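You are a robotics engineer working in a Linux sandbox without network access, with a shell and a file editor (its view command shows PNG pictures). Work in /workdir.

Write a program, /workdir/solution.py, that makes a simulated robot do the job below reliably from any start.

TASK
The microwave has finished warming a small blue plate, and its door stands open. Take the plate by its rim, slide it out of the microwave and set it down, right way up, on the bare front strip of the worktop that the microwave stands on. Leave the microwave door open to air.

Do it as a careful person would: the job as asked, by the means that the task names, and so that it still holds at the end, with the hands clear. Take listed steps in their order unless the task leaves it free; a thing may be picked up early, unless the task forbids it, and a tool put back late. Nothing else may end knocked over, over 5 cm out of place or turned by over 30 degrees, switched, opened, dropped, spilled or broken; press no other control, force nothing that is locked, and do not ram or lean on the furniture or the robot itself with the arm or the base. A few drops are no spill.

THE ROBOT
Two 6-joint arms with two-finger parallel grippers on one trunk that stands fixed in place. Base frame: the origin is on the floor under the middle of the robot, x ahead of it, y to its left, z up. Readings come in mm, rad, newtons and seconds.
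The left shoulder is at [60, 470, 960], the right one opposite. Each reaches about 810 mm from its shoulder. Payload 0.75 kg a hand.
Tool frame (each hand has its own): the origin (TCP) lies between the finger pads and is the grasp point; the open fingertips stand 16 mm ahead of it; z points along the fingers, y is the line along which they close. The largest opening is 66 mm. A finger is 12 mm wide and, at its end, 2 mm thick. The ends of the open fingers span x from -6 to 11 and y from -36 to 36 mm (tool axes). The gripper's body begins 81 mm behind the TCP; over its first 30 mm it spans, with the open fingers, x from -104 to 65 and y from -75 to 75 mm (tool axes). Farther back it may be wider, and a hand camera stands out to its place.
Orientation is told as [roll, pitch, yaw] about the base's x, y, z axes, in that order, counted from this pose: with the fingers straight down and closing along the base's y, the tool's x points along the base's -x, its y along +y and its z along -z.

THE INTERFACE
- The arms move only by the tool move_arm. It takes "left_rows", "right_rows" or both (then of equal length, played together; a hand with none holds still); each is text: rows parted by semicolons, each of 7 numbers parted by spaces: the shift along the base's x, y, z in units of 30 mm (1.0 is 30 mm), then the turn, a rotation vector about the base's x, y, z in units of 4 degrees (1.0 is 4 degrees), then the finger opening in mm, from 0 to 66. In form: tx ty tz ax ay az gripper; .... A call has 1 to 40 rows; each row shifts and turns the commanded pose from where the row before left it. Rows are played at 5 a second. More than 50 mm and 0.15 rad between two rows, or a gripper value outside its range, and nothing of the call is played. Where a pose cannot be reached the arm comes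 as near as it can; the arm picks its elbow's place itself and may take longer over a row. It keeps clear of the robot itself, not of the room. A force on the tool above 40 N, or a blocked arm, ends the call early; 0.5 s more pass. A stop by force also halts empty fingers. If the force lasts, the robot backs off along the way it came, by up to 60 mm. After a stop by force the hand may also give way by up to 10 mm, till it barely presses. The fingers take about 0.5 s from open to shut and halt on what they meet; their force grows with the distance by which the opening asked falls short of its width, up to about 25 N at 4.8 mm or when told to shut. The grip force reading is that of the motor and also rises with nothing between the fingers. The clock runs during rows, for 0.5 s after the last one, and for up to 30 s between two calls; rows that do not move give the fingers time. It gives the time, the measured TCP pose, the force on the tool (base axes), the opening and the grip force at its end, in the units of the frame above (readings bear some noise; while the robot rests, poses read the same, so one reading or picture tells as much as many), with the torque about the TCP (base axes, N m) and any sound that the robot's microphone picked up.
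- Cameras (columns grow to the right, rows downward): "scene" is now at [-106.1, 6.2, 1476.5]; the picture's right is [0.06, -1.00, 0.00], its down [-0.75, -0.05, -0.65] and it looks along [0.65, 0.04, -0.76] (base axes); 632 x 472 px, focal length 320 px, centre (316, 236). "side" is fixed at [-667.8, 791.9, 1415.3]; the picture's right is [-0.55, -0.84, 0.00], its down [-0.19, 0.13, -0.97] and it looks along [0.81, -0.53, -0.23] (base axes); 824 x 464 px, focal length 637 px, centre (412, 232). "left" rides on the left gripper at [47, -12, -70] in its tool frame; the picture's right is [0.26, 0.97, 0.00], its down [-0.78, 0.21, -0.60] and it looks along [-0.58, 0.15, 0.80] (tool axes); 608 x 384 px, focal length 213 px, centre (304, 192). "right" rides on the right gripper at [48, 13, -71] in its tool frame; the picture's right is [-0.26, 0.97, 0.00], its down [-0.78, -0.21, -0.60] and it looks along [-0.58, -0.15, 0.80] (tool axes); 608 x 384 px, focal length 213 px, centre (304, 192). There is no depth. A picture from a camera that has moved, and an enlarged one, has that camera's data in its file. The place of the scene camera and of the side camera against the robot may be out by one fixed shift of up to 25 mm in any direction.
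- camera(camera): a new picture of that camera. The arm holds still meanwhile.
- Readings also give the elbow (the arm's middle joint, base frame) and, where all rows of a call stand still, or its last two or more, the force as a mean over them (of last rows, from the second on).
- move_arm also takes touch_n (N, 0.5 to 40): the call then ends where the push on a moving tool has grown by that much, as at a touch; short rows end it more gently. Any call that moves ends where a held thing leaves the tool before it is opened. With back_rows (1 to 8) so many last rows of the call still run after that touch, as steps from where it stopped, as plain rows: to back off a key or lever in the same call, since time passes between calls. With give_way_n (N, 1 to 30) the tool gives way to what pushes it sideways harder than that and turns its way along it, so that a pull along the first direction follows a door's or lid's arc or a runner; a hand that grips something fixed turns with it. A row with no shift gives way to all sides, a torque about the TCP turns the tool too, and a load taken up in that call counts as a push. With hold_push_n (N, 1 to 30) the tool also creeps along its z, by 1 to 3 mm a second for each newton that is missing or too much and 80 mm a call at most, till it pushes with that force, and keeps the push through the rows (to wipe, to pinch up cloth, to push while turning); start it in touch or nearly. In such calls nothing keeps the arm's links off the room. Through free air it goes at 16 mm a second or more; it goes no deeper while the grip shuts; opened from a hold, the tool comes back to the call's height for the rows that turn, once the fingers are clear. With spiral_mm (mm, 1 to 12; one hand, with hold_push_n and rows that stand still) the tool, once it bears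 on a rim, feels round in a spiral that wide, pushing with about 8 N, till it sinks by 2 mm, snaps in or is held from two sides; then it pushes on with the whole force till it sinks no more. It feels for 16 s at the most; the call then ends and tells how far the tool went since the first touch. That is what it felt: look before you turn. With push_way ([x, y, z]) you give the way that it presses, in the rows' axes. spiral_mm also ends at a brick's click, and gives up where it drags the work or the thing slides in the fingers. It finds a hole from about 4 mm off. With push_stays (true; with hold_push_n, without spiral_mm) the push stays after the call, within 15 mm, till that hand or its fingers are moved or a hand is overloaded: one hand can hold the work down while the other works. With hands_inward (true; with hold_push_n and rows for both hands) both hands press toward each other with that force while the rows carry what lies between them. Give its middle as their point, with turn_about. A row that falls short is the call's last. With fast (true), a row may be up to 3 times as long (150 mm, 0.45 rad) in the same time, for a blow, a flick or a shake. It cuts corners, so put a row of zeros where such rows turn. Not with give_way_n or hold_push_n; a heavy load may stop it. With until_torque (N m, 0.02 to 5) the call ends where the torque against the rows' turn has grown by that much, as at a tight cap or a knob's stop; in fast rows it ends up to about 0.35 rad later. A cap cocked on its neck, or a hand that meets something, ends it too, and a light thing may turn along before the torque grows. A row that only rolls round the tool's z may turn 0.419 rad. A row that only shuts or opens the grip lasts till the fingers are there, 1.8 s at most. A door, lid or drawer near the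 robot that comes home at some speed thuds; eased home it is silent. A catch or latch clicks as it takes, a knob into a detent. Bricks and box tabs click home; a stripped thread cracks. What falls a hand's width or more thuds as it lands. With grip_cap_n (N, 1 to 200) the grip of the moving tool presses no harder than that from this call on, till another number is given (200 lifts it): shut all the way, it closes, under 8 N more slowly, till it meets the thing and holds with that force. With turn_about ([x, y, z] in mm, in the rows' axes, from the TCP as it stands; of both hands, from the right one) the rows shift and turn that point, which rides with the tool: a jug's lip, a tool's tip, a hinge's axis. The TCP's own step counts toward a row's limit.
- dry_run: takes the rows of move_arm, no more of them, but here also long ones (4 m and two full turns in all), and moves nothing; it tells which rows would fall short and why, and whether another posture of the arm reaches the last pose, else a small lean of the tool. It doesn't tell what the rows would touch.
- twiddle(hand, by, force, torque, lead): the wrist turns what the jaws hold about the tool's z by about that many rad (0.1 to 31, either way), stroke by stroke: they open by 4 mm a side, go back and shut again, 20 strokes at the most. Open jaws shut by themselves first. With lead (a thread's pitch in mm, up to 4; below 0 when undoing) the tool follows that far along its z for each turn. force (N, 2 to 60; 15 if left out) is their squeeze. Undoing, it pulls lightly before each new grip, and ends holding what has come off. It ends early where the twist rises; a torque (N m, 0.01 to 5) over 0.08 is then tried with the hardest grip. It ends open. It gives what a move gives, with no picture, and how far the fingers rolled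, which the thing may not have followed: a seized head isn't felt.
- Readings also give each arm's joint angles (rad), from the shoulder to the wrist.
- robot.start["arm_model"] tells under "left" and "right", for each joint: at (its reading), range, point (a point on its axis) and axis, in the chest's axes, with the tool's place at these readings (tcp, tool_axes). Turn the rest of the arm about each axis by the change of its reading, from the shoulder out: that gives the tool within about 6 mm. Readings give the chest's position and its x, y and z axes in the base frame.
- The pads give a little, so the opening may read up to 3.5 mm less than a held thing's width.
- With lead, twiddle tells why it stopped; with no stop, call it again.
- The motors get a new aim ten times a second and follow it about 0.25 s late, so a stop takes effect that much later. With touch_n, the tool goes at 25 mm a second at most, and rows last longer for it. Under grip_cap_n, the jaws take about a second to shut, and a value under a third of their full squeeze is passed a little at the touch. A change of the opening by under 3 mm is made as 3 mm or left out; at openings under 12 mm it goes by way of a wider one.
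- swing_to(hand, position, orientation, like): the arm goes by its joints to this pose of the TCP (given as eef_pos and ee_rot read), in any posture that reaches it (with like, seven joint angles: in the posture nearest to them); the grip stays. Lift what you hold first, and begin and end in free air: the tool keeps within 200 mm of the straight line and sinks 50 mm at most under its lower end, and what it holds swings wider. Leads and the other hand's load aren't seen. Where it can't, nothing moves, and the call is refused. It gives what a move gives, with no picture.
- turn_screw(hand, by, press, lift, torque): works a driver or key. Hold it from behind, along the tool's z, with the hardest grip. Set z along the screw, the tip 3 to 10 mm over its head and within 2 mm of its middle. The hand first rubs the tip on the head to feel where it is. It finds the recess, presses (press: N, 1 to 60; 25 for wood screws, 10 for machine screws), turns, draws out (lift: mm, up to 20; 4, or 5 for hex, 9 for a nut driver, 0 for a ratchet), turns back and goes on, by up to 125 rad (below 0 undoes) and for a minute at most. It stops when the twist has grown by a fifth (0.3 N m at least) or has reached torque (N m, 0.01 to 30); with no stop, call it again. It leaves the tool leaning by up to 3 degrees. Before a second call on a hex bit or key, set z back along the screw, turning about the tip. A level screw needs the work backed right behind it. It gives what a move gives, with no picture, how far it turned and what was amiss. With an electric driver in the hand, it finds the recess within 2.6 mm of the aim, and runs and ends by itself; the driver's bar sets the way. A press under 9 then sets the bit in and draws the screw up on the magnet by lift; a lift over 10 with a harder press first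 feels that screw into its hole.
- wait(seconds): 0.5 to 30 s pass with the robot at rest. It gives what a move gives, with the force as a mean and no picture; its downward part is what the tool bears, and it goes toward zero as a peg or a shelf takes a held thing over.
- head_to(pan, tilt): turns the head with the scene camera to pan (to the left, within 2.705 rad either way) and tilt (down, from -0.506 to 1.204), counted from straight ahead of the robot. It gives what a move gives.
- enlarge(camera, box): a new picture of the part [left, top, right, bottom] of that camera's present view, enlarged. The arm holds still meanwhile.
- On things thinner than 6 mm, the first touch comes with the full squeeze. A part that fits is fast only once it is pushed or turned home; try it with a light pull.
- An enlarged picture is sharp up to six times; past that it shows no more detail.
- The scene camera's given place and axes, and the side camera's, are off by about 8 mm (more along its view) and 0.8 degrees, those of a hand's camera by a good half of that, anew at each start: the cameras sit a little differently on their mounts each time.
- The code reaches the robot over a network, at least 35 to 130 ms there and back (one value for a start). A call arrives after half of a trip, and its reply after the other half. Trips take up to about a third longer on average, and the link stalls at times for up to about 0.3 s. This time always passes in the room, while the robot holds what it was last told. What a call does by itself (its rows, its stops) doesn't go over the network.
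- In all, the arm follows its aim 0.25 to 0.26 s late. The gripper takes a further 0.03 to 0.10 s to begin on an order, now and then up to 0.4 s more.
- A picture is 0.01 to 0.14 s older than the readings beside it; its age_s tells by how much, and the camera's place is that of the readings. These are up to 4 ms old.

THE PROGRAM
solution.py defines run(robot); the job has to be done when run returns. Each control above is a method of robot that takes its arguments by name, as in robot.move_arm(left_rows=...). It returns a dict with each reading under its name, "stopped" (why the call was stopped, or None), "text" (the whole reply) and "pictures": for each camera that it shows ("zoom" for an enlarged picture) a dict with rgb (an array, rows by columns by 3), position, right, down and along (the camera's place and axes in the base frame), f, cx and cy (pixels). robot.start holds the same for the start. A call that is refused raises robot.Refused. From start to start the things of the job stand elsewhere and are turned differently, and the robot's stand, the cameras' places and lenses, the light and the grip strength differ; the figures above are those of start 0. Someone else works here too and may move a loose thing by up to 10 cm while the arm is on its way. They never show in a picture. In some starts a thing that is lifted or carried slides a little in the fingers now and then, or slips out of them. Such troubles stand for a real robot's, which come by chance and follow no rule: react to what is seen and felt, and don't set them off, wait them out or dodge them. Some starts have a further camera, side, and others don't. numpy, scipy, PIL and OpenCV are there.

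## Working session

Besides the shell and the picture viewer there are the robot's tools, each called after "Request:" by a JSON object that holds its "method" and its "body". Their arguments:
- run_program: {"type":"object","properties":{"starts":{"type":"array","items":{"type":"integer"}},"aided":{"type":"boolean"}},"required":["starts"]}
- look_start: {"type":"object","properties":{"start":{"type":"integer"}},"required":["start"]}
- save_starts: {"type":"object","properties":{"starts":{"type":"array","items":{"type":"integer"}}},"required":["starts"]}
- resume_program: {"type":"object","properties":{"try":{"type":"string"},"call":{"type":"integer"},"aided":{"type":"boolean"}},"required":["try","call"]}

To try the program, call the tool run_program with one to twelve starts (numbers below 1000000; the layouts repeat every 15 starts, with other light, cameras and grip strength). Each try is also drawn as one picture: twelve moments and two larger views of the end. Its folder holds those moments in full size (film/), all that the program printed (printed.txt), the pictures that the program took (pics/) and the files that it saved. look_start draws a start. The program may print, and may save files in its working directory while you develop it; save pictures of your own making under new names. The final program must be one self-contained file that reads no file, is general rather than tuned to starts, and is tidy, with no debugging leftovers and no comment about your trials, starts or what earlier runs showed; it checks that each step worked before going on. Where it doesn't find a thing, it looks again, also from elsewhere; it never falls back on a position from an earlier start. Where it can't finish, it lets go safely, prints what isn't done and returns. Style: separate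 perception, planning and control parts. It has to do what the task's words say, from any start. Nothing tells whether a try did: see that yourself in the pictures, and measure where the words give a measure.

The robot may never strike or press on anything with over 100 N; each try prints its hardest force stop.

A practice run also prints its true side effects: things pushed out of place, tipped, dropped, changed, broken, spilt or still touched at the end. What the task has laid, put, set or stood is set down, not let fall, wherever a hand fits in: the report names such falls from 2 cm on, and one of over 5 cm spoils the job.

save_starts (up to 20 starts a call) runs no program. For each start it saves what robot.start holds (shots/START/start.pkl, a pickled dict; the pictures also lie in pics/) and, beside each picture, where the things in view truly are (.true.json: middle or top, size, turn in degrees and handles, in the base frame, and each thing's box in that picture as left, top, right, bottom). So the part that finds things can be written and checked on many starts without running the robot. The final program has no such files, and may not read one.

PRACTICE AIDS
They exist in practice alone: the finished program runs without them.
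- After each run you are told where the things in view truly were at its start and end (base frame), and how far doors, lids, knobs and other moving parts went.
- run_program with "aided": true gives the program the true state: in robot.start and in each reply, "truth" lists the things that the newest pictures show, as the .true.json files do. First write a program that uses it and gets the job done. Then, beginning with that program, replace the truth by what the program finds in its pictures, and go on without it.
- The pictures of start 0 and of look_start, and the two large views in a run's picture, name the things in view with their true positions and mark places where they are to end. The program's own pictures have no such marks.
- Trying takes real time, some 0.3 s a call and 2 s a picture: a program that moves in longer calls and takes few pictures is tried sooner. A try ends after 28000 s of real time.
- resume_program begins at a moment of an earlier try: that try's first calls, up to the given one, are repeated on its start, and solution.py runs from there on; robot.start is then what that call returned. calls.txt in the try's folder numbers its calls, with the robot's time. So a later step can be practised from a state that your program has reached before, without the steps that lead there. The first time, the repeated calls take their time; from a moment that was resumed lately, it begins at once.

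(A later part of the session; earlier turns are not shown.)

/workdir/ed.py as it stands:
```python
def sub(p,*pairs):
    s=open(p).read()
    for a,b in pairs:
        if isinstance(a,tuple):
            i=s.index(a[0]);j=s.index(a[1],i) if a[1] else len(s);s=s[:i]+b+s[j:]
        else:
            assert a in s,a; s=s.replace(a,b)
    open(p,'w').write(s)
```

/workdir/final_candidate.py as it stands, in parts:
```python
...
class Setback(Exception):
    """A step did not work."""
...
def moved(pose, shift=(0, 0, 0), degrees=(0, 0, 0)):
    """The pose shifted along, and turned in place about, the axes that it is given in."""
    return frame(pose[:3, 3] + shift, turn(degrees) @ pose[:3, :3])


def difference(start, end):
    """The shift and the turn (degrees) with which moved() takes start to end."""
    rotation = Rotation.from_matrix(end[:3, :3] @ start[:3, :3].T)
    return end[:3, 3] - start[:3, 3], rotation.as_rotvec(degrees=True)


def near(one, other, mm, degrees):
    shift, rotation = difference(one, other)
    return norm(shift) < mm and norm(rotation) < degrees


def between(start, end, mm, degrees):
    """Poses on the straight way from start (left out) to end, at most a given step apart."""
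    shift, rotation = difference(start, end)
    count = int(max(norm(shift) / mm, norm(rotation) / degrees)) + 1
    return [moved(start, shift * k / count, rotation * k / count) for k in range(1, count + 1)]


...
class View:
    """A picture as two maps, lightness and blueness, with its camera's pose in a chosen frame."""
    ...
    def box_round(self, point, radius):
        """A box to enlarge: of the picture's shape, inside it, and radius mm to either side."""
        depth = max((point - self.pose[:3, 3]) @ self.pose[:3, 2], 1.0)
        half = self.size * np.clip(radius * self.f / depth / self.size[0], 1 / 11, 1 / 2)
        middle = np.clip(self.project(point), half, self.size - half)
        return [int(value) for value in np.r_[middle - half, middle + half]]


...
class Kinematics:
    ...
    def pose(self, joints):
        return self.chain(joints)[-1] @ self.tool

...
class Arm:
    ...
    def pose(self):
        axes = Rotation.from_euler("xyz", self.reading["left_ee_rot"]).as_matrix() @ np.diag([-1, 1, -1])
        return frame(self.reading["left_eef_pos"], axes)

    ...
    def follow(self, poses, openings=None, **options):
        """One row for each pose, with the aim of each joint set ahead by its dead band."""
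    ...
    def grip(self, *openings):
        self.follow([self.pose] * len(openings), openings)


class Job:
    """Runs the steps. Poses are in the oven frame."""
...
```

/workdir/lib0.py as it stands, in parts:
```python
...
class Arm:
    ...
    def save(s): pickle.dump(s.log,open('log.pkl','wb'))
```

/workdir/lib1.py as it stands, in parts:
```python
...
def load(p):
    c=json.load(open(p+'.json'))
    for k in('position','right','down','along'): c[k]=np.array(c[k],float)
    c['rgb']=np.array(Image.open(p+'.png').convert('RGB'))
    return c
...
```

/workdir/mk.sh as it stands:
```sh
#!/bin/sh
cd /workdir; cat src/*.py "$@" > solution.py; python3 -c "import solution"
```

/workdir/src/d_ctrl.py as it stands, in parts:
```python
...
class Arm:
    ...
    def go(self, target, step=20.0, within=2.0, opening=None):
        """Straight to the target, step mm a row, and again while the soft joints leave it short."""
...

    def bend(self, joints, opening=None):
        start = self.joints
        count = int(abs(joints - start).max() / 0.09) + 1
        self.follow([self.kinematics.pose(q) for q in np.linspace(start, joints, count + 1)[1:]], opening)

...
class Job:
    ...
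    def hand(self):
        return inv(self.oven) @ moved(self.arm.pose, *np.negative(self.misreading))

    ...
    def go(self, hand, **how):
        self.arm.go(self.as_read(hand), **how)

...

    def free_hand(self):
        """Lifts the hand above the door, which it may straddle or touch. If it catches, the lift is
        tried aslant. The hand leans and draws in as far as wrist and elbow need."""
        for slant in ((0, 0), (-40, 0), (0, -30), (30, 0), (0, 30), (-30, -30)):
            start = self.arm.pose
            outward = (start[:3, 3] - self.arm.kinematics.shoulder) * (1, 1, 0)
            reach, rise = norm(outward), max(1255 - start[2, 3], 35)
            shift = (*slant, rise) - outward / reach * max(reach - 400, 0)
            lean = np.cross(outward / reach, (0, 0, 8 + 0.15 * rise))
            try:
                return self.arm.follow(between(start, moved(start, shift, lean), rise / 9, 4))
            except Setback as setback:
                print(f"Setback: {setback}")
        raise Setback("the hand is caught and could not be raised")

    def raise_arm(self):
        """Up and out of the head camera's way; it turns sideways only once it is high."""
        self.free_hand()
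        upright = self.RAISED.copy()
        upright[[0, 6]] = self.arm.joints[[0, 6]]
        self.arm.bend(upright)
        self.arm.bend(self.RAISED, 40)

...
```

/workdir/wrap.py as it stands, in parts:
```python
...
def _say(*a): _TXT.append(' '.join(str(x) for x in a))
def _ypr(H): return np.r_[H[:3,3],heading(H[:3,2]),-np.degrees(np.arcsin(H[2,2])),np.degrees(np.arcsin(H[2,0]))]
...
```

```bash
cd /workdir && cat runs/035_start311/trace.txt | cut -c1-200; cat runs/035_start310/trace.txt | cut -c1-200; python3 - <<'EOF'
import pickle
for s in (311,310):
    L=pickle.load(open(f'/workdir/runs/035_start{s}/log.pkl','rb'))
    for n,r in L: print(n,r['clock'],r['left_eef_pos'],r['left_ee_rot'],r['left_joint angles'],r['left_elbow'])
print(L[0][1]['arm_model']['left']['range'])
EOF
cat x13.py | head -30
```

```text
   0 __init__ None
start [ 433.2  526.4 1195.8    8.8   60.9  -20.3] [-0.148, -0.199, 0.0, 1.414, -0.003, 1.419, -0.773]
1 wait 1 [ 433.2  526.4 1195.9    8.9   60.9  -20.2] F [ 2 -1  3] g 65.3 0 q [-0.0, 1.42]   TRUE [165.   6.  76.] 0
2 move 1 [ 433.3  526.2 1195.9    8.7   60.9  -20.3] F [ 2 -1  2] g 65.3 0 q [-0.0, 1.42]   TRUE [165.   6.  76.] 0
aim [ 433.3  526.2 1201.8    8.7   59.2  -21.4]
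3 move 1 [ 432.9  526.4 1195.8    8.9   60.6  -20.1] F [13  2 11] g 65.3 0 q [-0.0, 1.41]   TRUE [165.   6.  76.] 0
[-0.148, -0.204, 0.0, 1.421, -0.005, 1.412, -0.787] [0.34, 0.93, 0.0] [297.0, 599.0, 1051.0]
aim [ 433.3  526.2 1207.7    8.7   57.5  -22.5]
4 move 1 [ 434.7  525.2 1196.1    8.9   59.9  -20.9] F [10 -2  4] g 63.6 0 q [-0.01, 1.4]   TRUE [165.   6.  76.] 0
[-0.143, -0.206, 0.0, 1.426, -0.007, 1.398, -0.766] [0.3, 2.04, 0.21] [297.0, 591.0, 1051.0]
aim [ 433.3  526.2 1213.6    8.7   55.8  -23.6]
5 move 1 [ 436.9  523.7 1197.3    7.3   59.   -22.6] F [ 7 -3 -8] g 62.2 0 q [0.01, 1.38]   TRUE [165.   6.  76.] 0
[-0.147, -0.206, 0.0, 1.428, 0.01, 1.382, -0.747] [-0.23, 2.31, 0.57] [297.0, 580.0, 1051.0]
aim [ 433.3  526.2 1219.5    8.7   54.1  -24.7]
6 move 1 [ 439.   523.8 1197.9    6.8   58.6  -23.2] F [14 -4 -2] g 60.7 0 q [0.02, 1.37]   TRUE [165.   6.  76.] 0
[-0.148, -0.206, 0.0, 1.428, 0.016, 1.374, -0.742] [-1.13, 3.82, 0.78] [297.0, 574.0, 1051.0]
aim [ 433.3  526.2 1225.5    8.7   52.4  -25.7]
7 move 1 [ 438.6  521.8 1197.1    5.3   58.6  -24. ] F [-6 -4 -3] g 64.1 0 q [0.03, 1.37] stopped in row 1 (left hand): the arm was blocked (hand on something outside); the commanded pose is now the m
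cpu 0.0
   0 __init__ None
start [ 537.4  537.7 1207.9    5.9   50.8  -37.3] [-0.155, 0.052, 0.0, 1.157, 0.035, 1.25, -0.344]
1 wait 1 [ 537.3  537.6 1207.8    5.7   50.8  -37.3] F [ -8  -1 -11] g 65.7 0 q [0.04, 1.25]   TRUE [156.  37.  76.] 0
2 move 1 [ 537.2  537.6 1207.8    5.7   50.8  -37.3] F [ -9  -2 -11] g 65.7 0 q [0.04, 1.25]   TRUE [156.  37.  76.] 0
aim [ 532.9  537.  1210.3    5.7   50.1  -38. ]
3 move 1 [ 536.5  537.7 1207.6    5.8   50.1  -38. ] F [27  3 15] g 65.6 0 q [0.04, 1.23]   TRUE [156.  37.  76.] 0
[-0.155, 0.042, 0.0, 1.176, 0.035, 1.229, -0.335] [0.0, 0.19, 0.2] [348.0, 551.0, 1051.0]
aim [ 528.7  536.4 1212.8    5.8   49.3  -38.8]
4 move 1 [ 534.2  536.9 1209.3    5.4   49.1  -39.3] F [ -8   0 -10] g 65.7 0 q [0.04, 1.21] stopped in row 1 (left hand): the force on the tool passed its limit at 40 N (the readings are from after t
cpu 0.0
start 0.0 [433.2, 526.4, 1195.8] [0.372, -0.354, -0.691] [-0.148, -0.199, 0.0, 1.414, -0.003, 1.419, -0.773] [58.9, 469.8, 1265.9]
wait 1.1 [433.2, 526.4, 1195.9] [0.374, -0.353, -0.693] [-0.148, -0.199, 0.0, 1.414, -0.003, 1.419, -0.775] [58.9, 469.8, 1265.9]
move_arm 1.9 [433.3, 526.2, 1195.9] [0.373, -0.354, -0.694] [-0.148, -0.199, 0.0, 1.414, -0.002, 1.419, -0.777] [58.9, 469.8, 1265.9]
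move_arm 2.6 [432.9, 526.4, 1195.8] [0.382, -0.351, -0.707] [-0.148, -0.204, 0.0, 1.421, -0.005, 1.412, -0.787] [57.9, 470.1, 1266.1]
move_arm 3.6 [434.7, 525.2, 1196.1] [0.386, -0.365, -0.695] [-0.143, -0.206, 0.0, 1.426, -0.007, 1.398, -0.766] [57.0, 469.9, 1265.8]
move_arm 4.3 [436.9, 523.7, 1197.3] [0.379, -0.395, -0.675] [-0.147, -0.206, 0.0, 1.428, 0.01, 1.382, -0.747] [57.0, 469.9, 1265.8]
move_arm 5.1 [439.0, 523.8, 1197.9] [0.379, -0.405, -0.672] [-0.148, -0.206, 0.0, 1.428, 0.016, 1.374, -0.742] [57.0, 469.9, 1265.8]
move_arm 6.2 [438.6, 521.8, 1197.1] [0.365, -0.419, -0.661] [-0.154, -0.208, 0.0, 1.433, 0.031, 1.37, -0.735] [56.2, 469.1, 1265.9]
start 0.0 [537.4, 537.7, 1207.9] [0.229, -0.651, -0.265] [-0.155, 0.052, 0.0, 1.157, 0.035, 1.25, -0.344] [134.1, 482.0, 1256.0]
wait 1.1 [537.3, 537.6, 1207.8] [0.225, -0.651, -0.262] [-0.155, 0.052, 0.0, 1.155, 0.037, 1.25, -0.34] [134.1, 482.0, 1256.0]
move_arm 1.9 [537.2, 537.6, 1207.8] [0.225, -0.651, -0.262] [-0.155, 0.052, 0.0, 1.155, 0.037, 1.25, -0.34] [134.1, 482.0, 1256.0]
move_arm 2.7 [536.5, 537.7, 1207.6] [0.229, -0.663, -0.26] [-0.155, 0.042, 0.0, 1.176, 0.035, 1.229, -0.335] [131.1, 481.0, 1257.0]
move_arm 3.9 [534.2, 536.9, 1209.3] [0.215, -0.686, -0.237] [-0.157, 0.023, 0.0, 1.203, 0.044, 1.206, -0.319] [125.0, 480.0, 1259.1]
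[[-3.05433, 3.05433], [-1.81514, 1.22173], [0.0, 0.0], [0.03491, 3.10669], [-3.05433, 3.05433], [-1.8326, 2.19911], [-3.05433, 3.05433]]
def do(self):
    a=self.arm
    for d in (-a.pose[:3,2],(0,0,1),(-0.7,0,0.7),(0.7,0,0.7),(0,0.7,0.7)):
        try:
            a.follow(between(a.pose,moved(a.pose,np.array(d)*45),5,3));break
        except Setback: pass
Job.do=do
```

```bash
cd /workdir && cat > xlift.py <<'EOF'
def do(self):
    arm=self.arm
    def note(): _say(arm.reading['left_wrist_torque'],[t['centre'] for t in arm.reading['truth'] if 'microwave door' in t['name']])
    _say('start',_ypr(arm.pose),self.robot.start['left_joint angles'])
    self.robot.enlarge(camera='left',box=[200,100,440,252])
    tcp=View(self.robot.start['pictures']['scene']).box_round(arm.pose[:3,3],90);self.robot.enlarge(camera='scene',box=tcp)
    if 'side' in self.robot.start['pictures']: self.robot.enlarge(camera='side',box=View(self.robot.start['pictures']['side']).box_round(arm.pose[:3,3],120))
    d=np.array([0,0,1.])
    for k in range(8):
        arm.follow([moved(arm.pose,d*5)]);note()
Job.do=do
EOF
./mk.sh xlift.py wrap.py
```

```text
(no output)
```

Request:
{"method": "run_program", "body": {"starts": [311,310], "aided": true}}

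```text
start 311: the program ran to its end; ended at 3 s after 6 calls; force stops 1, the hardest at 40 N; side effects: microwave door is still touched; picture: runs/036_start311/film.png
truly, at the start (base frame, mm): side plate middle [675.0, 394.0, 964.0], turned -27.0 degrees; left worktop top [430.0, -600.0, 900.0], turned -90.0 degrees; soda maker head middle [399.0, -314.0, 1221.0], slid to 0.6 (shut 0.0, open 78.0); soda bottle middle [390.0, -314.0, 1010.0], turned -90.0 degrees; microwave door middle [298.0, 601.0, 1051.0], turned to 99.9 degrees (shut 0.0, open 100.0); soda maker middle [440.0, -314.0, 1085.0], turned -90.0 degrees; slice of bread middle [409.0, -109.0, 921.0]; bread board middle [410.0, -109.0, 907.0], turned -90.0 degrees; soda maker gas button middle [502.0, -314.0, 1273.0], slid to -0.0 (shut 0.0, open 3.0); sponge middle [400.0, 700.0, 916.0]; milk jug middle [420.0, -470.0, 950.0], turned -90.0 degrees; toaster browning dial middle [572.0, -144.0, 938.0], turned to 100.0 degrees (shut 0.0, open 250.0); toaster cancel button middle [575.0, -84.0, 938.0], slid to -0.0 (shut 0.0, open 2.0); microwave turntable middle [678.0, 388.0, 948.0], turned to -0.0 degrees (shut 0.0, open 90.0); microwave time dial middle [473.0, 152.0, 1057.0], turned to 0.0 degrees (shut 0.0, open 330.0); toaster lever middle [681.0, -114.0, 1026.0], slid to -0.0 (shut 0.0, open 76.0)
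truly, at the end (base frame, mm): side plate middle [675.0, 394.0, 964.0], turned -27.0 degrees; left worktop top [430.0, -600.0, 900.0], turned -90.0 degrees; soda maker head middle [399.0, -314.0, 1221.0], slid to 0.6 (shut 0.0, open 78.0); soda bottle middle [390.0, -314.0, 1010.0], turned -90.0 degrees; microwave door middle [297.0, 595.0, 1051.0], turned to 97.8 degrees (shut 0.0, open 100.0); soda maker middle [440.0, -314.0, 1085.0], turned -90.0 degrees; slice of bread middle [409.0, -109.0, 921.0]; bread board middle [410.0, -109.0, 907.0], turned -90.0 degrees; soda maker gas button middle [502.0, -314.0, 1273.0], slid to -0.0 (shut 0.0, open 3.0); sponge middle [400.0, 700.0, 916.0]; milk jug middle [420.0, -470.0, 950.0], turned -90.0 degrees; toaster browning dial middle [572.0, -144.0, 938.0], turned to 100.0 degrees (shut 0.0, open 250.0); toaster cancel button middle [575.0, -84.0, 938.0], slid to -0.0 (shut 0.0, open 2.0); microwave turntable middle [678.0, 388.0, 948.0], turned to -0.0 degrees (shut 0.0, open 90.0); microwave time dial middle [473.0, 152.0, 1057.0], turned to 0.0 degrees (shut 0.0, open 330.0); toaster lever middle [681.0, -114.0, 1026.0], slid to -0.0 (shut 0.0, open 76.0)
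truly, parts that move: soda maker head slides from 0 (shut) to 78 (open) mm: 0.6 at the start, 0.6 to 0.6 on the way, 0.6 at the end; microwave door turns from 0 (shut) to 100 (open) degrees: 99.9 at the start, 97.8 to 99.9 on the way, 97.8 at the end; soda maker gas button slides from 0 (shut) to 3 (open) mm: -0 at the start, -0 to -0 on the way, -0 at the end; toaster browning dial turns from 0 (shut) to 250 (open) degrees: 100 at the start, 100 to 100 on the way, 100 at the end; toaster cancel button slides from 0 (shut) to 2 (open) mm: -0 at the start, -0 to -0 on the way, -0 at the end; microwave turntable turns from 0 (shut) to 90 (open) degrees: -0 at the start, -0 to -0 on the way, -0 at the end; microwave time dial turns from 0 (shut) to 330 (open) degrees: 0 at the start, 0 to 0 on the way, 0 at the end; toaster lever slides from 0 (shut) to 76 (open) mm: -0 at the start, -0 to -0 on the way, -0 at the end
NOT done: setting the plate on the worktop (the arm was stopped: stopped in row 1 (left hand): the force on the tool passed its limit at 40 N (the readings are from after the stop); the commanded pose is now the measured one).
Done: taking the hand clear.

start 310: the program ran to its end; ended at 7 s after 10 calls; force stops 0; side effects: none; picture: runs/036_start310/film.png
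truly, at the start (base frame, mm): side plate middle [716.0, 375.0, 964.0], turned 96.0 degrees; left worktop top [480.0, -650.0, 900.0], turned -90.0 degrees; soda maker head middle [449.0, -348.0, 1221.0], slid to 0.6 (shut 0.0, open 78.0); soda bottle middle [440.0, -348.0, 1010.0], turned -90.0 degrees; soda maker middle [490.0, -348.0, 1085.0], turned -90.0 degrees; microwave door middle [348.0, 551.0, 1051.0], turned to 100.0 degrees (shut 0.0, open 100.0); slice of bread middle [459.0, -143.0, 921.0]; soda maker gas button middle [552.0, -348.0, 1273.0], slid to -0.0 (shut 0.0, open 3.0); bread board middle [460.0, -143.0, 907.0], turned -90.0 degrees; sponge middle [450.0, 650.0, 916.0]; milk jug middle [470.0, -520.0, 950.0], turned -90.0 degrees; toaster browning dial middle [621.0, -178.0, 938.0], turned to 100.0 degrees (shut 0.0, open 250.0); microwave turntable middle [729.0, 337.0, 948.0], turned to -0.0 degrees (shut 0.0, open 90.0); microwave time dial middle [523.0, 101.0, 1057.0], turned to 0.0 degrees (shut 0.0, open 330.0); toaster lever middle [731.0, -148.0, 1026.0], slid to -0.0 (shut 0.0, open 76.0); microwave start button middle [532.0, 79.0, 949.0], slid to -0.0 (shut 0.0, open 2.0)
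truly, at the end (base frame, mm): side plate middle [716.0, 375.0, 964.0], turned 96.0 degrees; left worktop top [480.0, -650.0, 900.0], turned -90.0 degrees; soda maker head middle [449.0, -348.0, 1221.0], slid to 0.6 (shut 0.0, open 78.0); soda bottle middle [440.0, -348.0, 1010.0], turned -90.0 degrees; soda maker middle [490.0, -348.0, 1085.0], turned -90.0 degrees; microwave door middle [348.0, 551.0, 1051.0], turned to 100.0 degrees (shut 0.0, open 100.0); slice of bread middle [459.0, -143.0, 921.0]; soda maker gas button middle [552.0, -348.0, 1273.0], slid to -0.0 (shut 0.0, open 3.0); bread board middle [460.0, -143.0, 907.0], turned -90.0 degrees; milk jug middle [470.0, -520.0, 950.0], turned -90.0 degrees; sponge middle [450.0, 650.0, 916.0]; toaster browning dial middle [621.0, -178.0, 938.0], turned to 100.0 degrees (shut 0.0, open 250.0); microwave turntable middle [729.0, 337.0, 948.0], turned to -0.0 degrees (shut 0.0, open 90.0); microwave time dial middle [523.0, 101.0, 1057.0], turned to 0.0 degrees (shut 0.0, open 330.0); toaster lever middle [731.0, -148.0, 1026.0], slid to -0.0 (shut 0.0, open 76.0); microwave start button middle [532.0, 79.0, 949.0], slid to -0.0 (shut 0.0, open 2.0)
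truly, parts that move: soda maker head slides from 0 (shut) to 78 (open) mm: 0.6 at the start, 0.6 to 0.6 on the way, 0.6 at the end; microwave door turns from 0 (shut) to 100 (open) degrees: 100 at the start, 100 to 100 on the way, 100 at the end; soda maker gas button slides from 0 (shut) to 3 (open) mm: -0 at the start, -0 to -0 on the way, -0 at the end; toaster browning dial turns from 0 (shut) to 250 (open) degrees: 100 at the start, 100 to 100 on the way, 100 at the end; microwave turntable turns from 0 (shut) to 90 (open) degrees: -0 at the start, -0 to -0 on the way, -0 at the end; microwave time dial turns from 0 (shut) to 330 (open) degrees: 0 at the start, 0 to 0 on the way, 0 at the end; toaster lever slides from 0 (shut) to 76 (open) mm: -0 at the start, -0 to -0 on the way, -0 at the end; microwave start button slides from 0 (shut) to 2 (open) mm: -0 at the start, -0 to -0 on the way, -0 at the end
Done: setting the plate on the worktop.
Done: taking the hand clear.
```

```bash
cd /workdir && for s in 311 310; do cat $(ls -d runs/*_start$s | tail -1)/trace.txt | cut -c1-160; done; python3 - <<'EOF'
import glob
from PIL import Image
m=Image.new('RGB',(1500,700))
for r,s in enumerate((311,310)):
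    d=sorted(glob.glob(f'/workdir/runs/*_start{s}'))[-1]
    for i,f in enumerate(sorted(glob.glob(d+'/pics/*zoom*.png'))[:3]): m.paste(Image.open(f).convert('RGB').resize((500,350)),(500*i,350*r))
m.save('/workdir/pics/m.png')
EOF
```

```text
   0 __init__ None
start [ 433.2  526.4 1195.8    8.8   60.9  -20.3] [-0.148, -0.199, 0.0, 1.414, -0.003, 1.419, -0.773]
4 move 1 [ 434.8  525.7 1196.5    8.4   61.3  -20.6] F [-20  -4 -23] g 64.3 0 q [0.0, 1.43]   TRUE [165.   6.  76.] 0
[0.12, -2.55, 0.27] [[297.0, 597.0, 1051.0]]
5 move 1 [ 435.4  525.3 1197.2    8.    61.8  -20.7] F [-20  -4 -30] g 64.1 0 q [0.0, 1.44]   TRUE [165.   6.  76.] 0
[-0.14, -3.43, 0.41] [[297.0, 595.0, 1051.0]]
6 move 1 [ 435.8  525.2 1197.3    7.8   62.5  -20.5] F [ 6 -1 11] g 64.8 0 q [0.0, 1.46] stopped in row 1 (left hand): the force on the tool passed its limit at
cpu 0.1
   0 __init__ None
start [ 537.4  537.7 1207.9    5.9   50.8  -37.3] [-0.155, 0.052, 0.0, 1.157, 0.035, 1.25, -0.344]
3 move 1 [ 538.6  537.9 1209.4    5.7   50.7  -37.4] F [-17  -3 -16] g 65.9 0 q [0.04, 1.26]   TRUE [156.  37.  76.] 0
[0.12, -0.3, 0.09] [[348.0, 551.0, 1051.0]]
4 move 1 [ 538.3  537.6 1214.1    5.7   50.7  -37.4] F [-18  -2 -16] g 65.9 0 q [0.04, 1.28]   TRUE [156.  37.  76.] 0
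[0.03, -0.33, 0.0] [[348.0, 551.0, 1051.0]]
5 move 1 [ 539.3  537.9 1219.1    5.6   50.7  -37.4] F [-18  -2 -18] g 65.9 0 q [0.04, 1.3]   TRUE [156.  37.  76.] 0
[0.07, -0.34, -0.01] [[348.0, 551.0, 1051.0]]
6 move 1 [ 539.6  538.  1224.4    5.6   50.7  -37.4] F [-18  -4 -18] g 65.9 0 q [0.04, 1.32]   TRUE [156.  37.  76.] 0
[0.11, -0.28, 0.05] [[348.0, 551.0, 1051.0]]
7 move 1 [ 538.7  537.7 1229.3    5.6   50.8  -37.3] F [-18  -2 -18] g 65.9 0 q [0.04, 1.34]   TRUE [156.  37.  76.] 0
[0.09, -0.31, 0.06] [[348.0, 551.0, 1051.0]]
8 move 1 [ 538.9  538.  1234.6    5.7   50.7  -37.4] F [-19  -3 -17] g 65.9 0 q [0.04, 1.36]   TRUE [156.  37.  76.] 0
[0.05, -0.36, -0.02] [[348.0, 551.0, 1051.0]]
9 move 1 [ 538.8  537.7 1239.1    5.6   50.7  -37.4] F [-20  -4 -19] g 65.9 0 q [0.04, 1.38]   TRUE [156.  37.  76.] 0
[0.08, -0.32, 0.0] [[348.0, 551.0, 1051.0]]
10 move 1 [ 539.4  537.8 1244.     5.5   50.8  -37.3] F [-19  -2 -20] g 65.9 0 q [0.04, 1.41]   TRUE [156.  37.  76.] 0
[0.08, -0.32, -0.07] [[348.0, 551.0, 1051.0]]
cpu 0.1
```

View /workdir/pics/m.png

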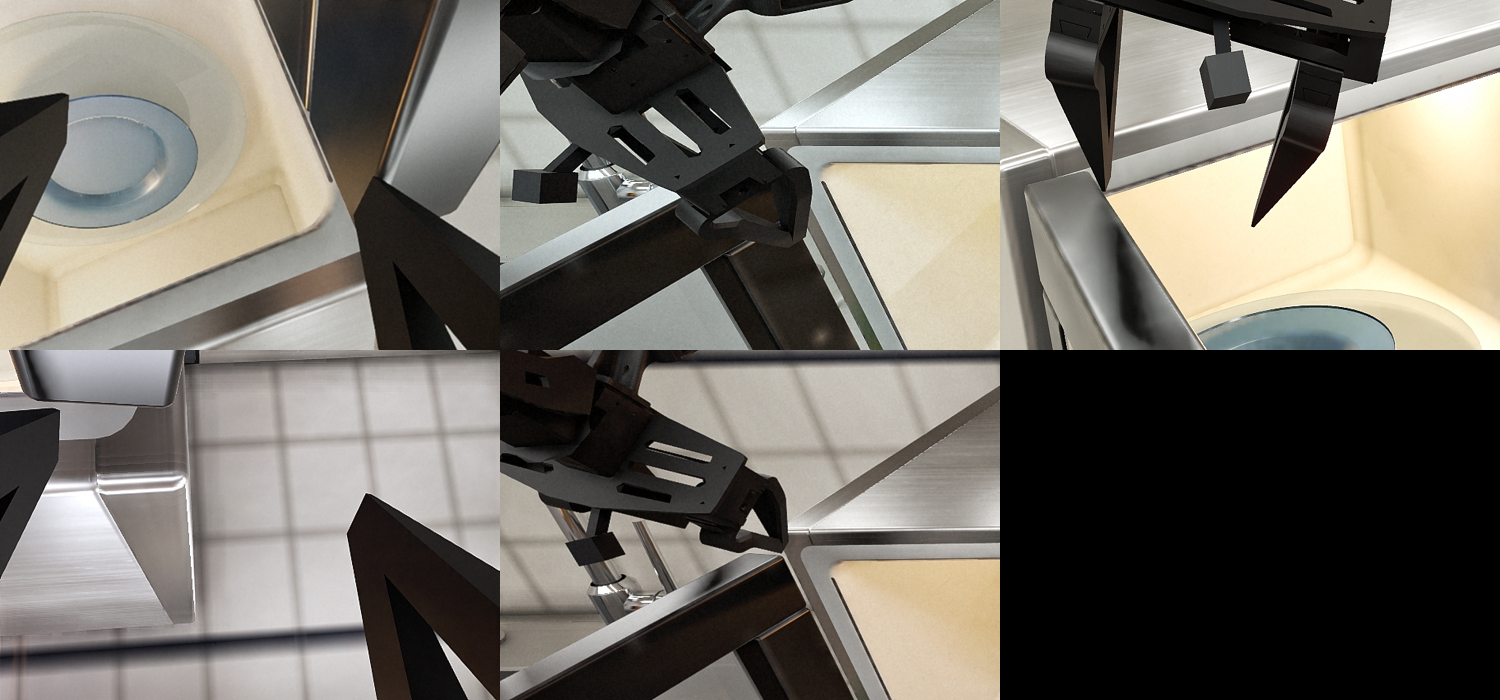

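```bash
cd /workdir && cat > xlift.py <<'EOF'
def do(self):
    arm=self.arm
    def note(): _say('     ',arm.reading['left_wrist_torque'],[t['centre'] for t in arm.reading['truth'] if 'microwave door' in t['name']])
    _say('start',_ypr(arm.pose),self.robot.start['left_joint angles'])
    for name,d in (('-z',-arm.pose[:3,2]),('back',(-0.98,0.17,0)),('fwd',(0.9,-0.1,0.4)),('left',(0,0.8,0.6))):
        _say('>>',name);start=arm.pose
        try:
            for k in range(4):
                arm.follow([moved(arm.pose,np.array(d)*4)]);note()
        except Setback: note()
        if not near(start,arm.pose,9,10): break
        arm.follow([start]);note()
    else:
        for g in (62,58,54):
            try: arm.grip(g,g)
            except Setback: pass
            note()
Job.do=do
EOF
./mk.sh xlift.py wrap.py
```

```text
(no output)
```

Request:
{"method": "run_program", "body": {"starts": [311], "aided": true}}

```text
start 311: the program ran to its end; ended at 14 s after 17 calls; force stops 3, the hardest at 40 N; side effects: none; picture: runs/037_start311/film.png
truly, at the start (base frame, mm): side plate middle [675.0, 394.0, 964.0], turned -27.0 degrees; left worktop top [430.0, -600.0, 900.0], turned -90.0 degrees; soda maker head middle [399.0, -314.0, 1221.0], slid to 0.6 (shut 0.0, open 78.0); soda bottle middle [390.0, -314.0, 1010.0], turned -90.0 degrees; microwave door middle [298.0, 601.0, 1051.0], turned to 99.9 degrees (shut 0.0, open 100.0); soda maker middle [440.0, -314.0, 1085.0], turned -90.0 degrees; slice of bread middle [409.0, -109.0, 921.0]; bread board middle [410.0, -109.0, 907.0], turned -90.0 degrees; soda maker gas button middle [502.0, -314.0, 1273.0], slid to -0.0 (shut 0.0, open 3.0); sponge middle [400.0, 700.0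, 916.0]; milk jug middle [420.0, -470.0, 950.0], turned -90.0 degrees; toaster browning dial middle [572.0, -144.0, 938.0], turned to 100.0 degrees (shut 0.0, open 250.0); toaster cancel button middle [575.0, -84.0, 938.0], slid to -0.0 (shut 0.0, open 2.0); microwave turntable middle [678.0, 388.0, 948.0], turned to -0.0 degrees (shut 0.0, open 90.0); microwave time dial middle [473.0, 152.0, 1057.0], turned to 0.0 degrees (shut 0.0, open 330.0); toaster lever middle [681.0, -114.0, 1026.0], slid to -0.0 (shut 0.0, open 76.0)
truly, at the end (base frame, mm): side plate middle [675.0, 394.0, 964.0], turned -27.0 degrees; left worktop top [430.0, -600.0, 900.0], turned -90.0 degrees; soda maker head middle [399.0, -314.0, 1221.0], slid to 0.6 (shut 0.0, open 78.0); soda bottle middle [390.0, -314.0, 1010.0], turned -90.0 degrees; microwave door middle [298.0, 602.0, 1051.0], turned to 100.0 degrees (shut 0.0, open 100.0); soda maker middle [440.0, -314.0, 1085.0], turned -90.0 degrees; slice of bread middle [409.0, -109.0, 921.0]; bread board middle [410.0, -109.0, 907.0], turned -90.0 degrees; soda maker gas button middle [502.0, -314.0, 1273.0], slid to -0.0 (shut 0.0, open 3.0); sponge middle [400.0, 700.0, 916.0]; milk jug middle [420.0, -470.0, 950.0], turned -90.0 degrees; toaster browning dial middle [572.0, -144.0, 938.0], turned to 100.0 degrees (shut 0.0, open 250.0); toaster cancel button middle [575.0, -84.0, 938.0], slid to -0.0 (shut 0.0, open 2.0); microwave turntable middle [678.0, 388.0, 948.0], turned to -0.0 degrees (shut 0.0, open 90.0); microwave time dial middle [473.0, 152.0, 1057.0], turned to 0.0 degrees (shut 0.0, open 330.0); toaster lever middle [681.0, -114.0, 1026.0], slid to -0.0 (shut 0.0, open 76.0)
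truly, parts that move: soda maker head slides from 0 (shut) to 78 (open) mm: 0.6 at the start, 0.6 to 0.6 on the way, 0.6 at the end; microwave door turns from 0 (shut) to 100 (open) degrees: 99.9 at the start, 93.4 to 100 on the way, 100 at the end; soda maker gas button slides from 0 (shut) to 3 (open) mm: -0 at the start, -0 to -0 on the way, -0 at the end; toaster browning dial turns from 0 (shut) to 250 (open) degrees: 100 at the start, 100 to 100 on the way, 100 at the end; toaster cancel button slides from 0 (shut) to 2 (open) mm: -0 at the start, -0 to -0 on the way, -0 at the end; microwave turntable turns from 0 (shut) to 90 (open) degrees: -0 at the start, -0 to -0 on the way, -0 at the end; microwave time dial turns from 0 (shut) to 330 (open) degrees: 0 at the start, 0 to 0 on the way, 0 at the end; toaster lever slides from 0 (shut) to 76 (open) mm: -0 at the start, -0 to -0 on the way, -0 at the end
Done: setting the plate on the worktop.
Done: taking the hand clear.
```

```bash
cd /workdir && for s in 311; do cat $(ls -d runs/*_start$s | tail -1)/trace.txt | sed 's/TRUE.*//' | cut -c1-170; done
```

```text
   0 __init__ None
start [ 433.2  526.4 1195.8    8.8   60.9  -20.3] [-0.148, -0.199, 0.0, 1.414, -0.003, 1.419, -0.773]
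>> -z
1 move 1 [ 432.8  525.9 1196.6    8.4   61.   -20.4] F [  2   2 -15] g 65.5 0 q [0.0, 1.42]   
      [-0.32, -0.89, -0.3] [[297.0, 600.0, 1051.0]]
2 move 1 [ 432.8  525.9 1196.6    8.3   61.   -20.4] F [ -1   3 -23] g 65.8 1 q [0.0, 1.42]   
      [-0.22, -1.71, -0.33] [[297.0, 600.0, 1051.0]]
3 move 1 [ 432.4  525.5 1196.9    8.4   61.1  -20.3] F [ -2   2 -36] g 66.0 2 q [0.0, 1.43]   
      [-0.51, -2.23, -0.53] [[297.0, 600.0, 1051.0]]
4 move 1 [ 433.1  526.2 1196.3    8.4   61.5  -20. ] F [5 0 4] g 65.5 0 q [0.0, 1.43] stopped in row 1 (left hand): the force on the tool passed its limit at 40 N (the re
      [0.11, -0.33, -0.02] [[297.0, 601.0, 1051.0]]
5 move 1 [ 432.1  526.4 1195.7    8.9   61.   -19.7] F [15  4 13] g 66.0 0 q [-0.0, 1.42]  stops so far: 1, the hardest at 40 N 
      [0.31, 0.31, -0.09] [[298.0, 602.0, 1051.0]]
>> back
6 move 1 [ 431.7  526.9 1195.4    8.6   60.8  -19.7] F [22  0 15] g 66.0 1 q [-0.0, 1.41]  stops so far: 1, the hardest at 40 N 
      [0.75, 0.66, -0.11] [[298.0, 602.0, 1051.0]]
7 move 1 [ 430.8  527.1 1195.3    8.6   60.4  -19.7] F [29  0 17] g 66.0 2 q [0.0, 1.4]  stops so far: 1, the hardest at 40 N 
      [0.75, 0.7, -0.32] [[298.0, 602.0, 1051.0]]
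8 move 1 [ 430.6  527.  1194.9    8.3   59.9  -19.7] F [-3 -2 -6] g 66.0 1 q [0.0, 1.4] stopped in row 1 (left hand): the force on the tool passed its limit at 40 N (the 
      [0.11, -0.47, -0.12] [[298.0, 602.0, 1051.0]]
9 move 1 [ 433.5  525.3 1195.3    8.7   60.3  -20.3] F [-13  -2 -14] g 65.3 0 q [-0.0, 1.41]  stops so far: 2, the hardest at 40 N 
      [0.22, -1.9, -0.02] [[297.0, 593.0, 1051.0]]
>> fwd
10 move 1 [ 435.8  524.7 1196.     8.3   60.9  -20.7] F [-20  -5 -19] g 64.1 0 q [0.0, 1.42]  stops so far: 2, the hardest at 40 N 
      [0.09, -2.99, 0.38] [[297.0, 588.0, 1051.0]]
11 move 1 [ 437.2  524.3 1196.7    8.1   61.3  -20.9] F [-27  -6 -23] g 63.1 0 q [0.0, 1.43]  stops so far: 2, the hardest at 40 N 
      [0.02, -3.21, 0.68] [[297.0, 585.0, 1051.0]]
12 move 1 [ 438.5  522.9 1197.6    7.8   61.9  -21.2] F [ 5 -2 11] g 64.6 0 q [0.0, 1.45] stopped in row 1 (left hand): the force on the tool passed its limit at 40 N (th
      [0.39, -0.51, 0.39] [[297.0, 580.0, 1051.0]]
13 move 1 [ 431.8  525.9 1196.4    9.1   59.8  -20.3] F [12  2 13] g 66.0 0 q [-0.0, 1.4]  stops so far: 3, the hardest at 40 N 
      [0.03, 0.25, -0.01] [[297.0, 601.0, 1051.0]]
>> left
14 move 1 [ 432.5  527.2 1197.2    8.5   60.   -20.2] F [-13  -5 -10] g 65.5 0 q [0.0, 1.4]  stops so far: 3, the hardest at 40 N 
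      [0.18, -0.35, 0.09] [[298.0, 602.0, 1051.0]]
15 move 1 [ 434.7  531.4 1197.4    8.7   60.2  -20. ] F [-11  -4 -12] g 65.5 0 q [0.0, 1.41]  stops so far: 3, the hardest at 40 N 
      [0.15, -0.36, 0.09] [[298.0, 602.0, 1051.0]]
16 move 1 [ 434.8  536.1 1198.8    9.    60.4  -19.8] F [-12  -3 -13] g 65.8 0 q [0.01, 1.42]  stops so far: 3, the hardest at 40 N 
      [0.14, -0.3, 0.07] [[298.0, 602.0, 1051.0]]
17 move 1 [ 434.8  539.7 1201.9    9.1   60.3  -19.8] F [-11  -4 -14] g 65.8 0 q [0.02, 1.43]  stops so far: 3, the hardest at 40 N 
      [0.16, -0.29, 0.05] [[298.0, 602.0, 1051.0]]
cpu 0.1
```

```bash
cd /workdir && cp -r src src_bak33 && cat > t.py <<'EOF'
from ed import sub
sub('src/d_ctrl.py',
 ('''    def bend(self, joints, opening=None):''','''    def nudge(self, way, mm=10.0):
        """A short move that is taken back if something holds the hand. Tells whether it went."""
        start, shift = self.pose, mm * np.array(way)
        try:
            self.follow(between(start, moved(start, shift), 6, 1))
            if difference(start, self.pose)[0] @ way > mm / 3:
                return True
            self.follow([moved(self.pose, -shift)])
        except Setback as setback:
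            print(f"Setback: {setback}")
        return False

    def bend(self, joints, opening=None):'''),
 (("    def free_hand(self):","    def raise_arm"),
'''    def loosen_hand(self):
        """Feels the first bit of the way up. A finger that is caught is drawn out aslant, first to
        the side where the door has its stop and cannot come along."""
        ways = (0, 0, 1), (0, 0.8, 0.6), (-0.8, 0, 0.6), (0, 1, 0), (0.8, 0, 0.6), (0, -0.8, 0.6)
        height = self.arm.pose[2, 3] + 20
        for _ in range(10):
            if any(map(self.arm.nudge, ways)) and self.arm.pose[2, 3] > height:
                return
        raise Setback("the hand is caught")

    def free_hand(self):
        """Lifts the hand above the door, which it may straddle or touch. Once it is loose, it leans
        and draws in as far as wrist and elbow need."""
        for _ in range(5):
            self.loosen_hand()
            start = self.arm.pose
            outward = (start[:3, 3] - self.arm.kinematics.shoulder) * (1, 1, 0)
            reach, rise = norm(outward), max(1255 - start[2, 3], 20)
            shift = (0, 0, rise) - outward / reach * max(reach - 400, 0)
            lean = np.cross(outward / reach, (0, 0, 11 + 0.15 * rise))
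            try:
                return self.arm.go(moved(start, shift, lean), step=12, within=15)
            except Setback as setback:
                print(f"Setback: {setback}")
        raise Setback("the hand could not be raised")

'''))
EOF
python3 t.py && cat > xlift.py <<'EOF'
def do(self): self.raise_arm()
Job.do=do
EOF
./mk.sh xlift.py wrap.py
cat > odd.py <<'EOF'
import pickle,glob,json,numpy as np,sys
ss=sorted((int(d.split('/')[1]) for d in glob.glob('shots/*')),key=lambda s:(s%15,s));n=0
for s in ss:
    if s<int(sys.argv[1]): continue
    d=pickle.load(open(f'shots/{s}/start.pkl','rb'));W=None;n+=1
    for f in glob.glob(f'shots/{s}/pics/*.true.json'):
        j=json.load(open(f)); j=j if isinstance(j,list) else j.get('things',j.get('truth'))
        for t in j:
            if t['name']=='left worktop': W=np.array([t['top'][0]+80,t['top'][1]+988,900.])
    if np.abs(d['left_ee_rot']).max()>0.035: print(s%15,s,d['left_eef_pos'],None if W is None else (np.array(d['left_eef_pos'])-W).round(),d['left_ee_rot'],d['left_ft_force'],d['left_opening'],d['left_joint angles'][5])
print(n,'starts')
EOF
```

```text
(no output)
```

Request:
{"method": "save_starts", "body": {"starts": [1506,1509,1510,1511,1512,1513,1521,1524,1525,1526,1527,1528,1536,1539,1540,1541,1542,1543,1555,1556]}}

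```text
shots/1506: start.pkl, pics/000_scene.true.json, pics/000_right.true.json, pics/000_left.true.json, pics/000_side.true.json
shots/1509: start.pkl, pics/000_scene.true.json, pics/000_right.true.json, pics/000_left.true.json, pics/000_side.true.json
shots/1510: start.pkl, pics/000_scene.true.json, pics/000_right.true.json, pics/000_left.true.json
start 1511: the simulator could not run this start; take another
shots/1512: start.pkl, pics/000_scene.true.json, pics/000_right.true.json, pics/000_left.true.json, pics/000_side.true.json
shots/1513: start.pkl, pics/000_scene.true.json, pics/000_right.true.json, pics/000_left.true.json, pics/000_side.true.json
shots/1521: start.pkl, pics/000_scene.true.json, pics/000_right.true.json, pics/000_left.true.json, pics/000_side.true.json
shots/1524: start.pkl, pics/000_scene.true.json, pics/000_right.true.json, pics/000_left.true.json, pics/000_side.true.json
shots/1525: start.pkl, pics/000_scene.true.json, pics/000_right.true.json, pics/000_left.true.json, pics/000_side.true.json
start 1526: the simulator could not run this start; take another
shots/1527: start.pkl, pics/000_scene.true.json, pics/000_right.true.json, pics/000_left.true.json, pics/000_side.true.json
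shots/1528: start.pkl, pics/000_scene.true.json, pics/000_right.true.json, pics/000_left.true.json, pics/000_side.true.json
shots/1536: start.pkl, pics/000_scene.true.json, pics/000_right.true.json, pics/000_left.true.json, pics/000_side.true.json
shots/1539: start.pkl, pics/000_scene.true.json, pics/000_right.true.json, pics/000_left.true.json, pics/000_side.true.json
shots/1540: start.pkl, pics/000_scene.true.json, pics/000_right.true.json, pics/000_left.true.json, pics/000_side.true.json
shots/1541: start.pkl, pics/000_scene.true.json, pics/000_right.true.json, pics/000_left.true.json, pics/000_side.true.json
shots/1542: start.pkl, pics/000_scene.true.json, pics/000_right.true.json, pics/000_left.true.json, pics/000_side.true.json
shots/1543: start.pkl, pics/000_scene.true.json, pics/000_right.true.json, pics/000_left.true.json
shots/1555: start.pkl, pics/000_scene.true.json, pics/000_right.true.json, pics/000_left.true.json, pics/000_side.true.json
start 1556: the simulator could not run this start; take another
```

Request:
{"method": "save_starts", "body": {"starts": [1557,1558,1570,1571,1572,1573,1585,1586,1587,1588,1600,1601,1602,1603,1504,1507,1508,1514,1501,1505]}}

```text
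shots/1557: start.pkl, pics/000_scene.true.json, pics/000_right.true.json, pics/000_left.true.json, pics/000_side.true.json
shots/1558: start.pkl, pics/000_scene.true.json, pics/000_right.true.json, pics/000_left.true.json
shots/1570: start.pkl, pics/000_scene.true.json, pics/000_right.true.json, pics/000_left.true.json, pics/000_side.true.json
start 1571: the simulator could not run this start; take another
shots/1572: start.pkl, pics/000_scene.true.json, pics/000_right.true.json, pics/000_left.true.json, pics/000_side.true.json
shots/1573: start.pkl, pics/000_scene.true.json, pics/000_right.true.json, pics/000_left.true.json, pics/000_side.true.json
shots/1585: start.pkl, pics/000_scene.true.json, pics/000_right.true.json, pics/000_left.true.json
shots/1586: start.pkl, pics/000_scene.true.json, pics/000_right.true.json, pics/000_left.true.json, pics/000_side.true.json
shots/1587: start.pkl, pics/000_scene.true.json, pics/000_right.true.json, pics/000_left.true.json, pics/000_side.true.json
shots/1588: start.pkl, pics/000_scene.true.json, pics/000_right.true.json, pics/000_left.true.json, pics/000_side.true.json
shots/1600: start.pkl, pics/000_scene.true.json, pics/000_right.true.json, pics/000_left.true.json, pics/000_side.true.json
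shots/1601: start.pkl, pics/000_scene.true.json, pics/000_right.true.json, pics/000_left.true.json, pics/000_side.true.json
shots/1602: start.pkl, pics/000_scene.true.json, pics/000_right.true.json, pics/000_left.true.json, pics/000_side.true.json
shots/1603: start.pkl, pics/000_scene.true.json, pics/000_right.true.json, pics/000_left.true.json, pics/000_side.true.json
shots/1504: start.pkl, pics/000_scene.true.json, pics/000_right.true.json, pics/000_left.true.json, pics/000_side.true.json
shots/1507: start.pkl, pics/000_scene.true.json, pics/000_right.true.json, pics/000_left.true.json, pics/000_side.true.json
shots/1508: start.pkl, pics/000_scene.true.json, pics/000_right.true.json, pics/000_left.true.json, pics/000_side.true.json
start 1514: the simulator could not run this start; take another
shots/1501: start.pkl, pics/000_scene.true.json, pics/000_right.true.json, pics/000_left.true.json
shots/1505: start.pkl, pics/000_scene.true.json, pics/000_right.true.json, pics/000_left.true.json, pics/000_side.true.json
```

```bash
cd /workdir && python3 odd.py 1000
```

```text
9 1524 [351.7, 653.6, 1185.7] [-258.  166.  286.] [0.087, -0.142, -0.197] [-0.8, -3.6, 4.6] 65.7 1.817
10 1555 [409.9, 556.0, 1134.4] [-150.  218.  234.] [-0.031, -0.04, -0.251] [1.5, 0.7, 1.0] 66.0 1.806
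10 1600 [402.8, 557.2, 1140.1] [-157.  219.  240.] [-0.037, -0.042, -0.239] [0.6, 0.6, 1.8] 66.1 1.822
11 1586 [320.7, 523.4, 1155.4] [-189.  135.  255.] [-0.004, -0.143, -0.37] [-6.4, -10.0, -0.8] 64.8 1.763
12 1512 [407.9, 559.6, 1128.1] [-152.  222.  228.] [-0.05, -0.024, -0.189] [1.7, -1.0, 1.4] 66.0 1.805
13 1573 [322.8, 526.1, 1125.1] [-237.  138.  225.] [-0.021, -0.017, -0.382] [0.5, -0.4, 2.1] 65.9 1.77
35 starts
```

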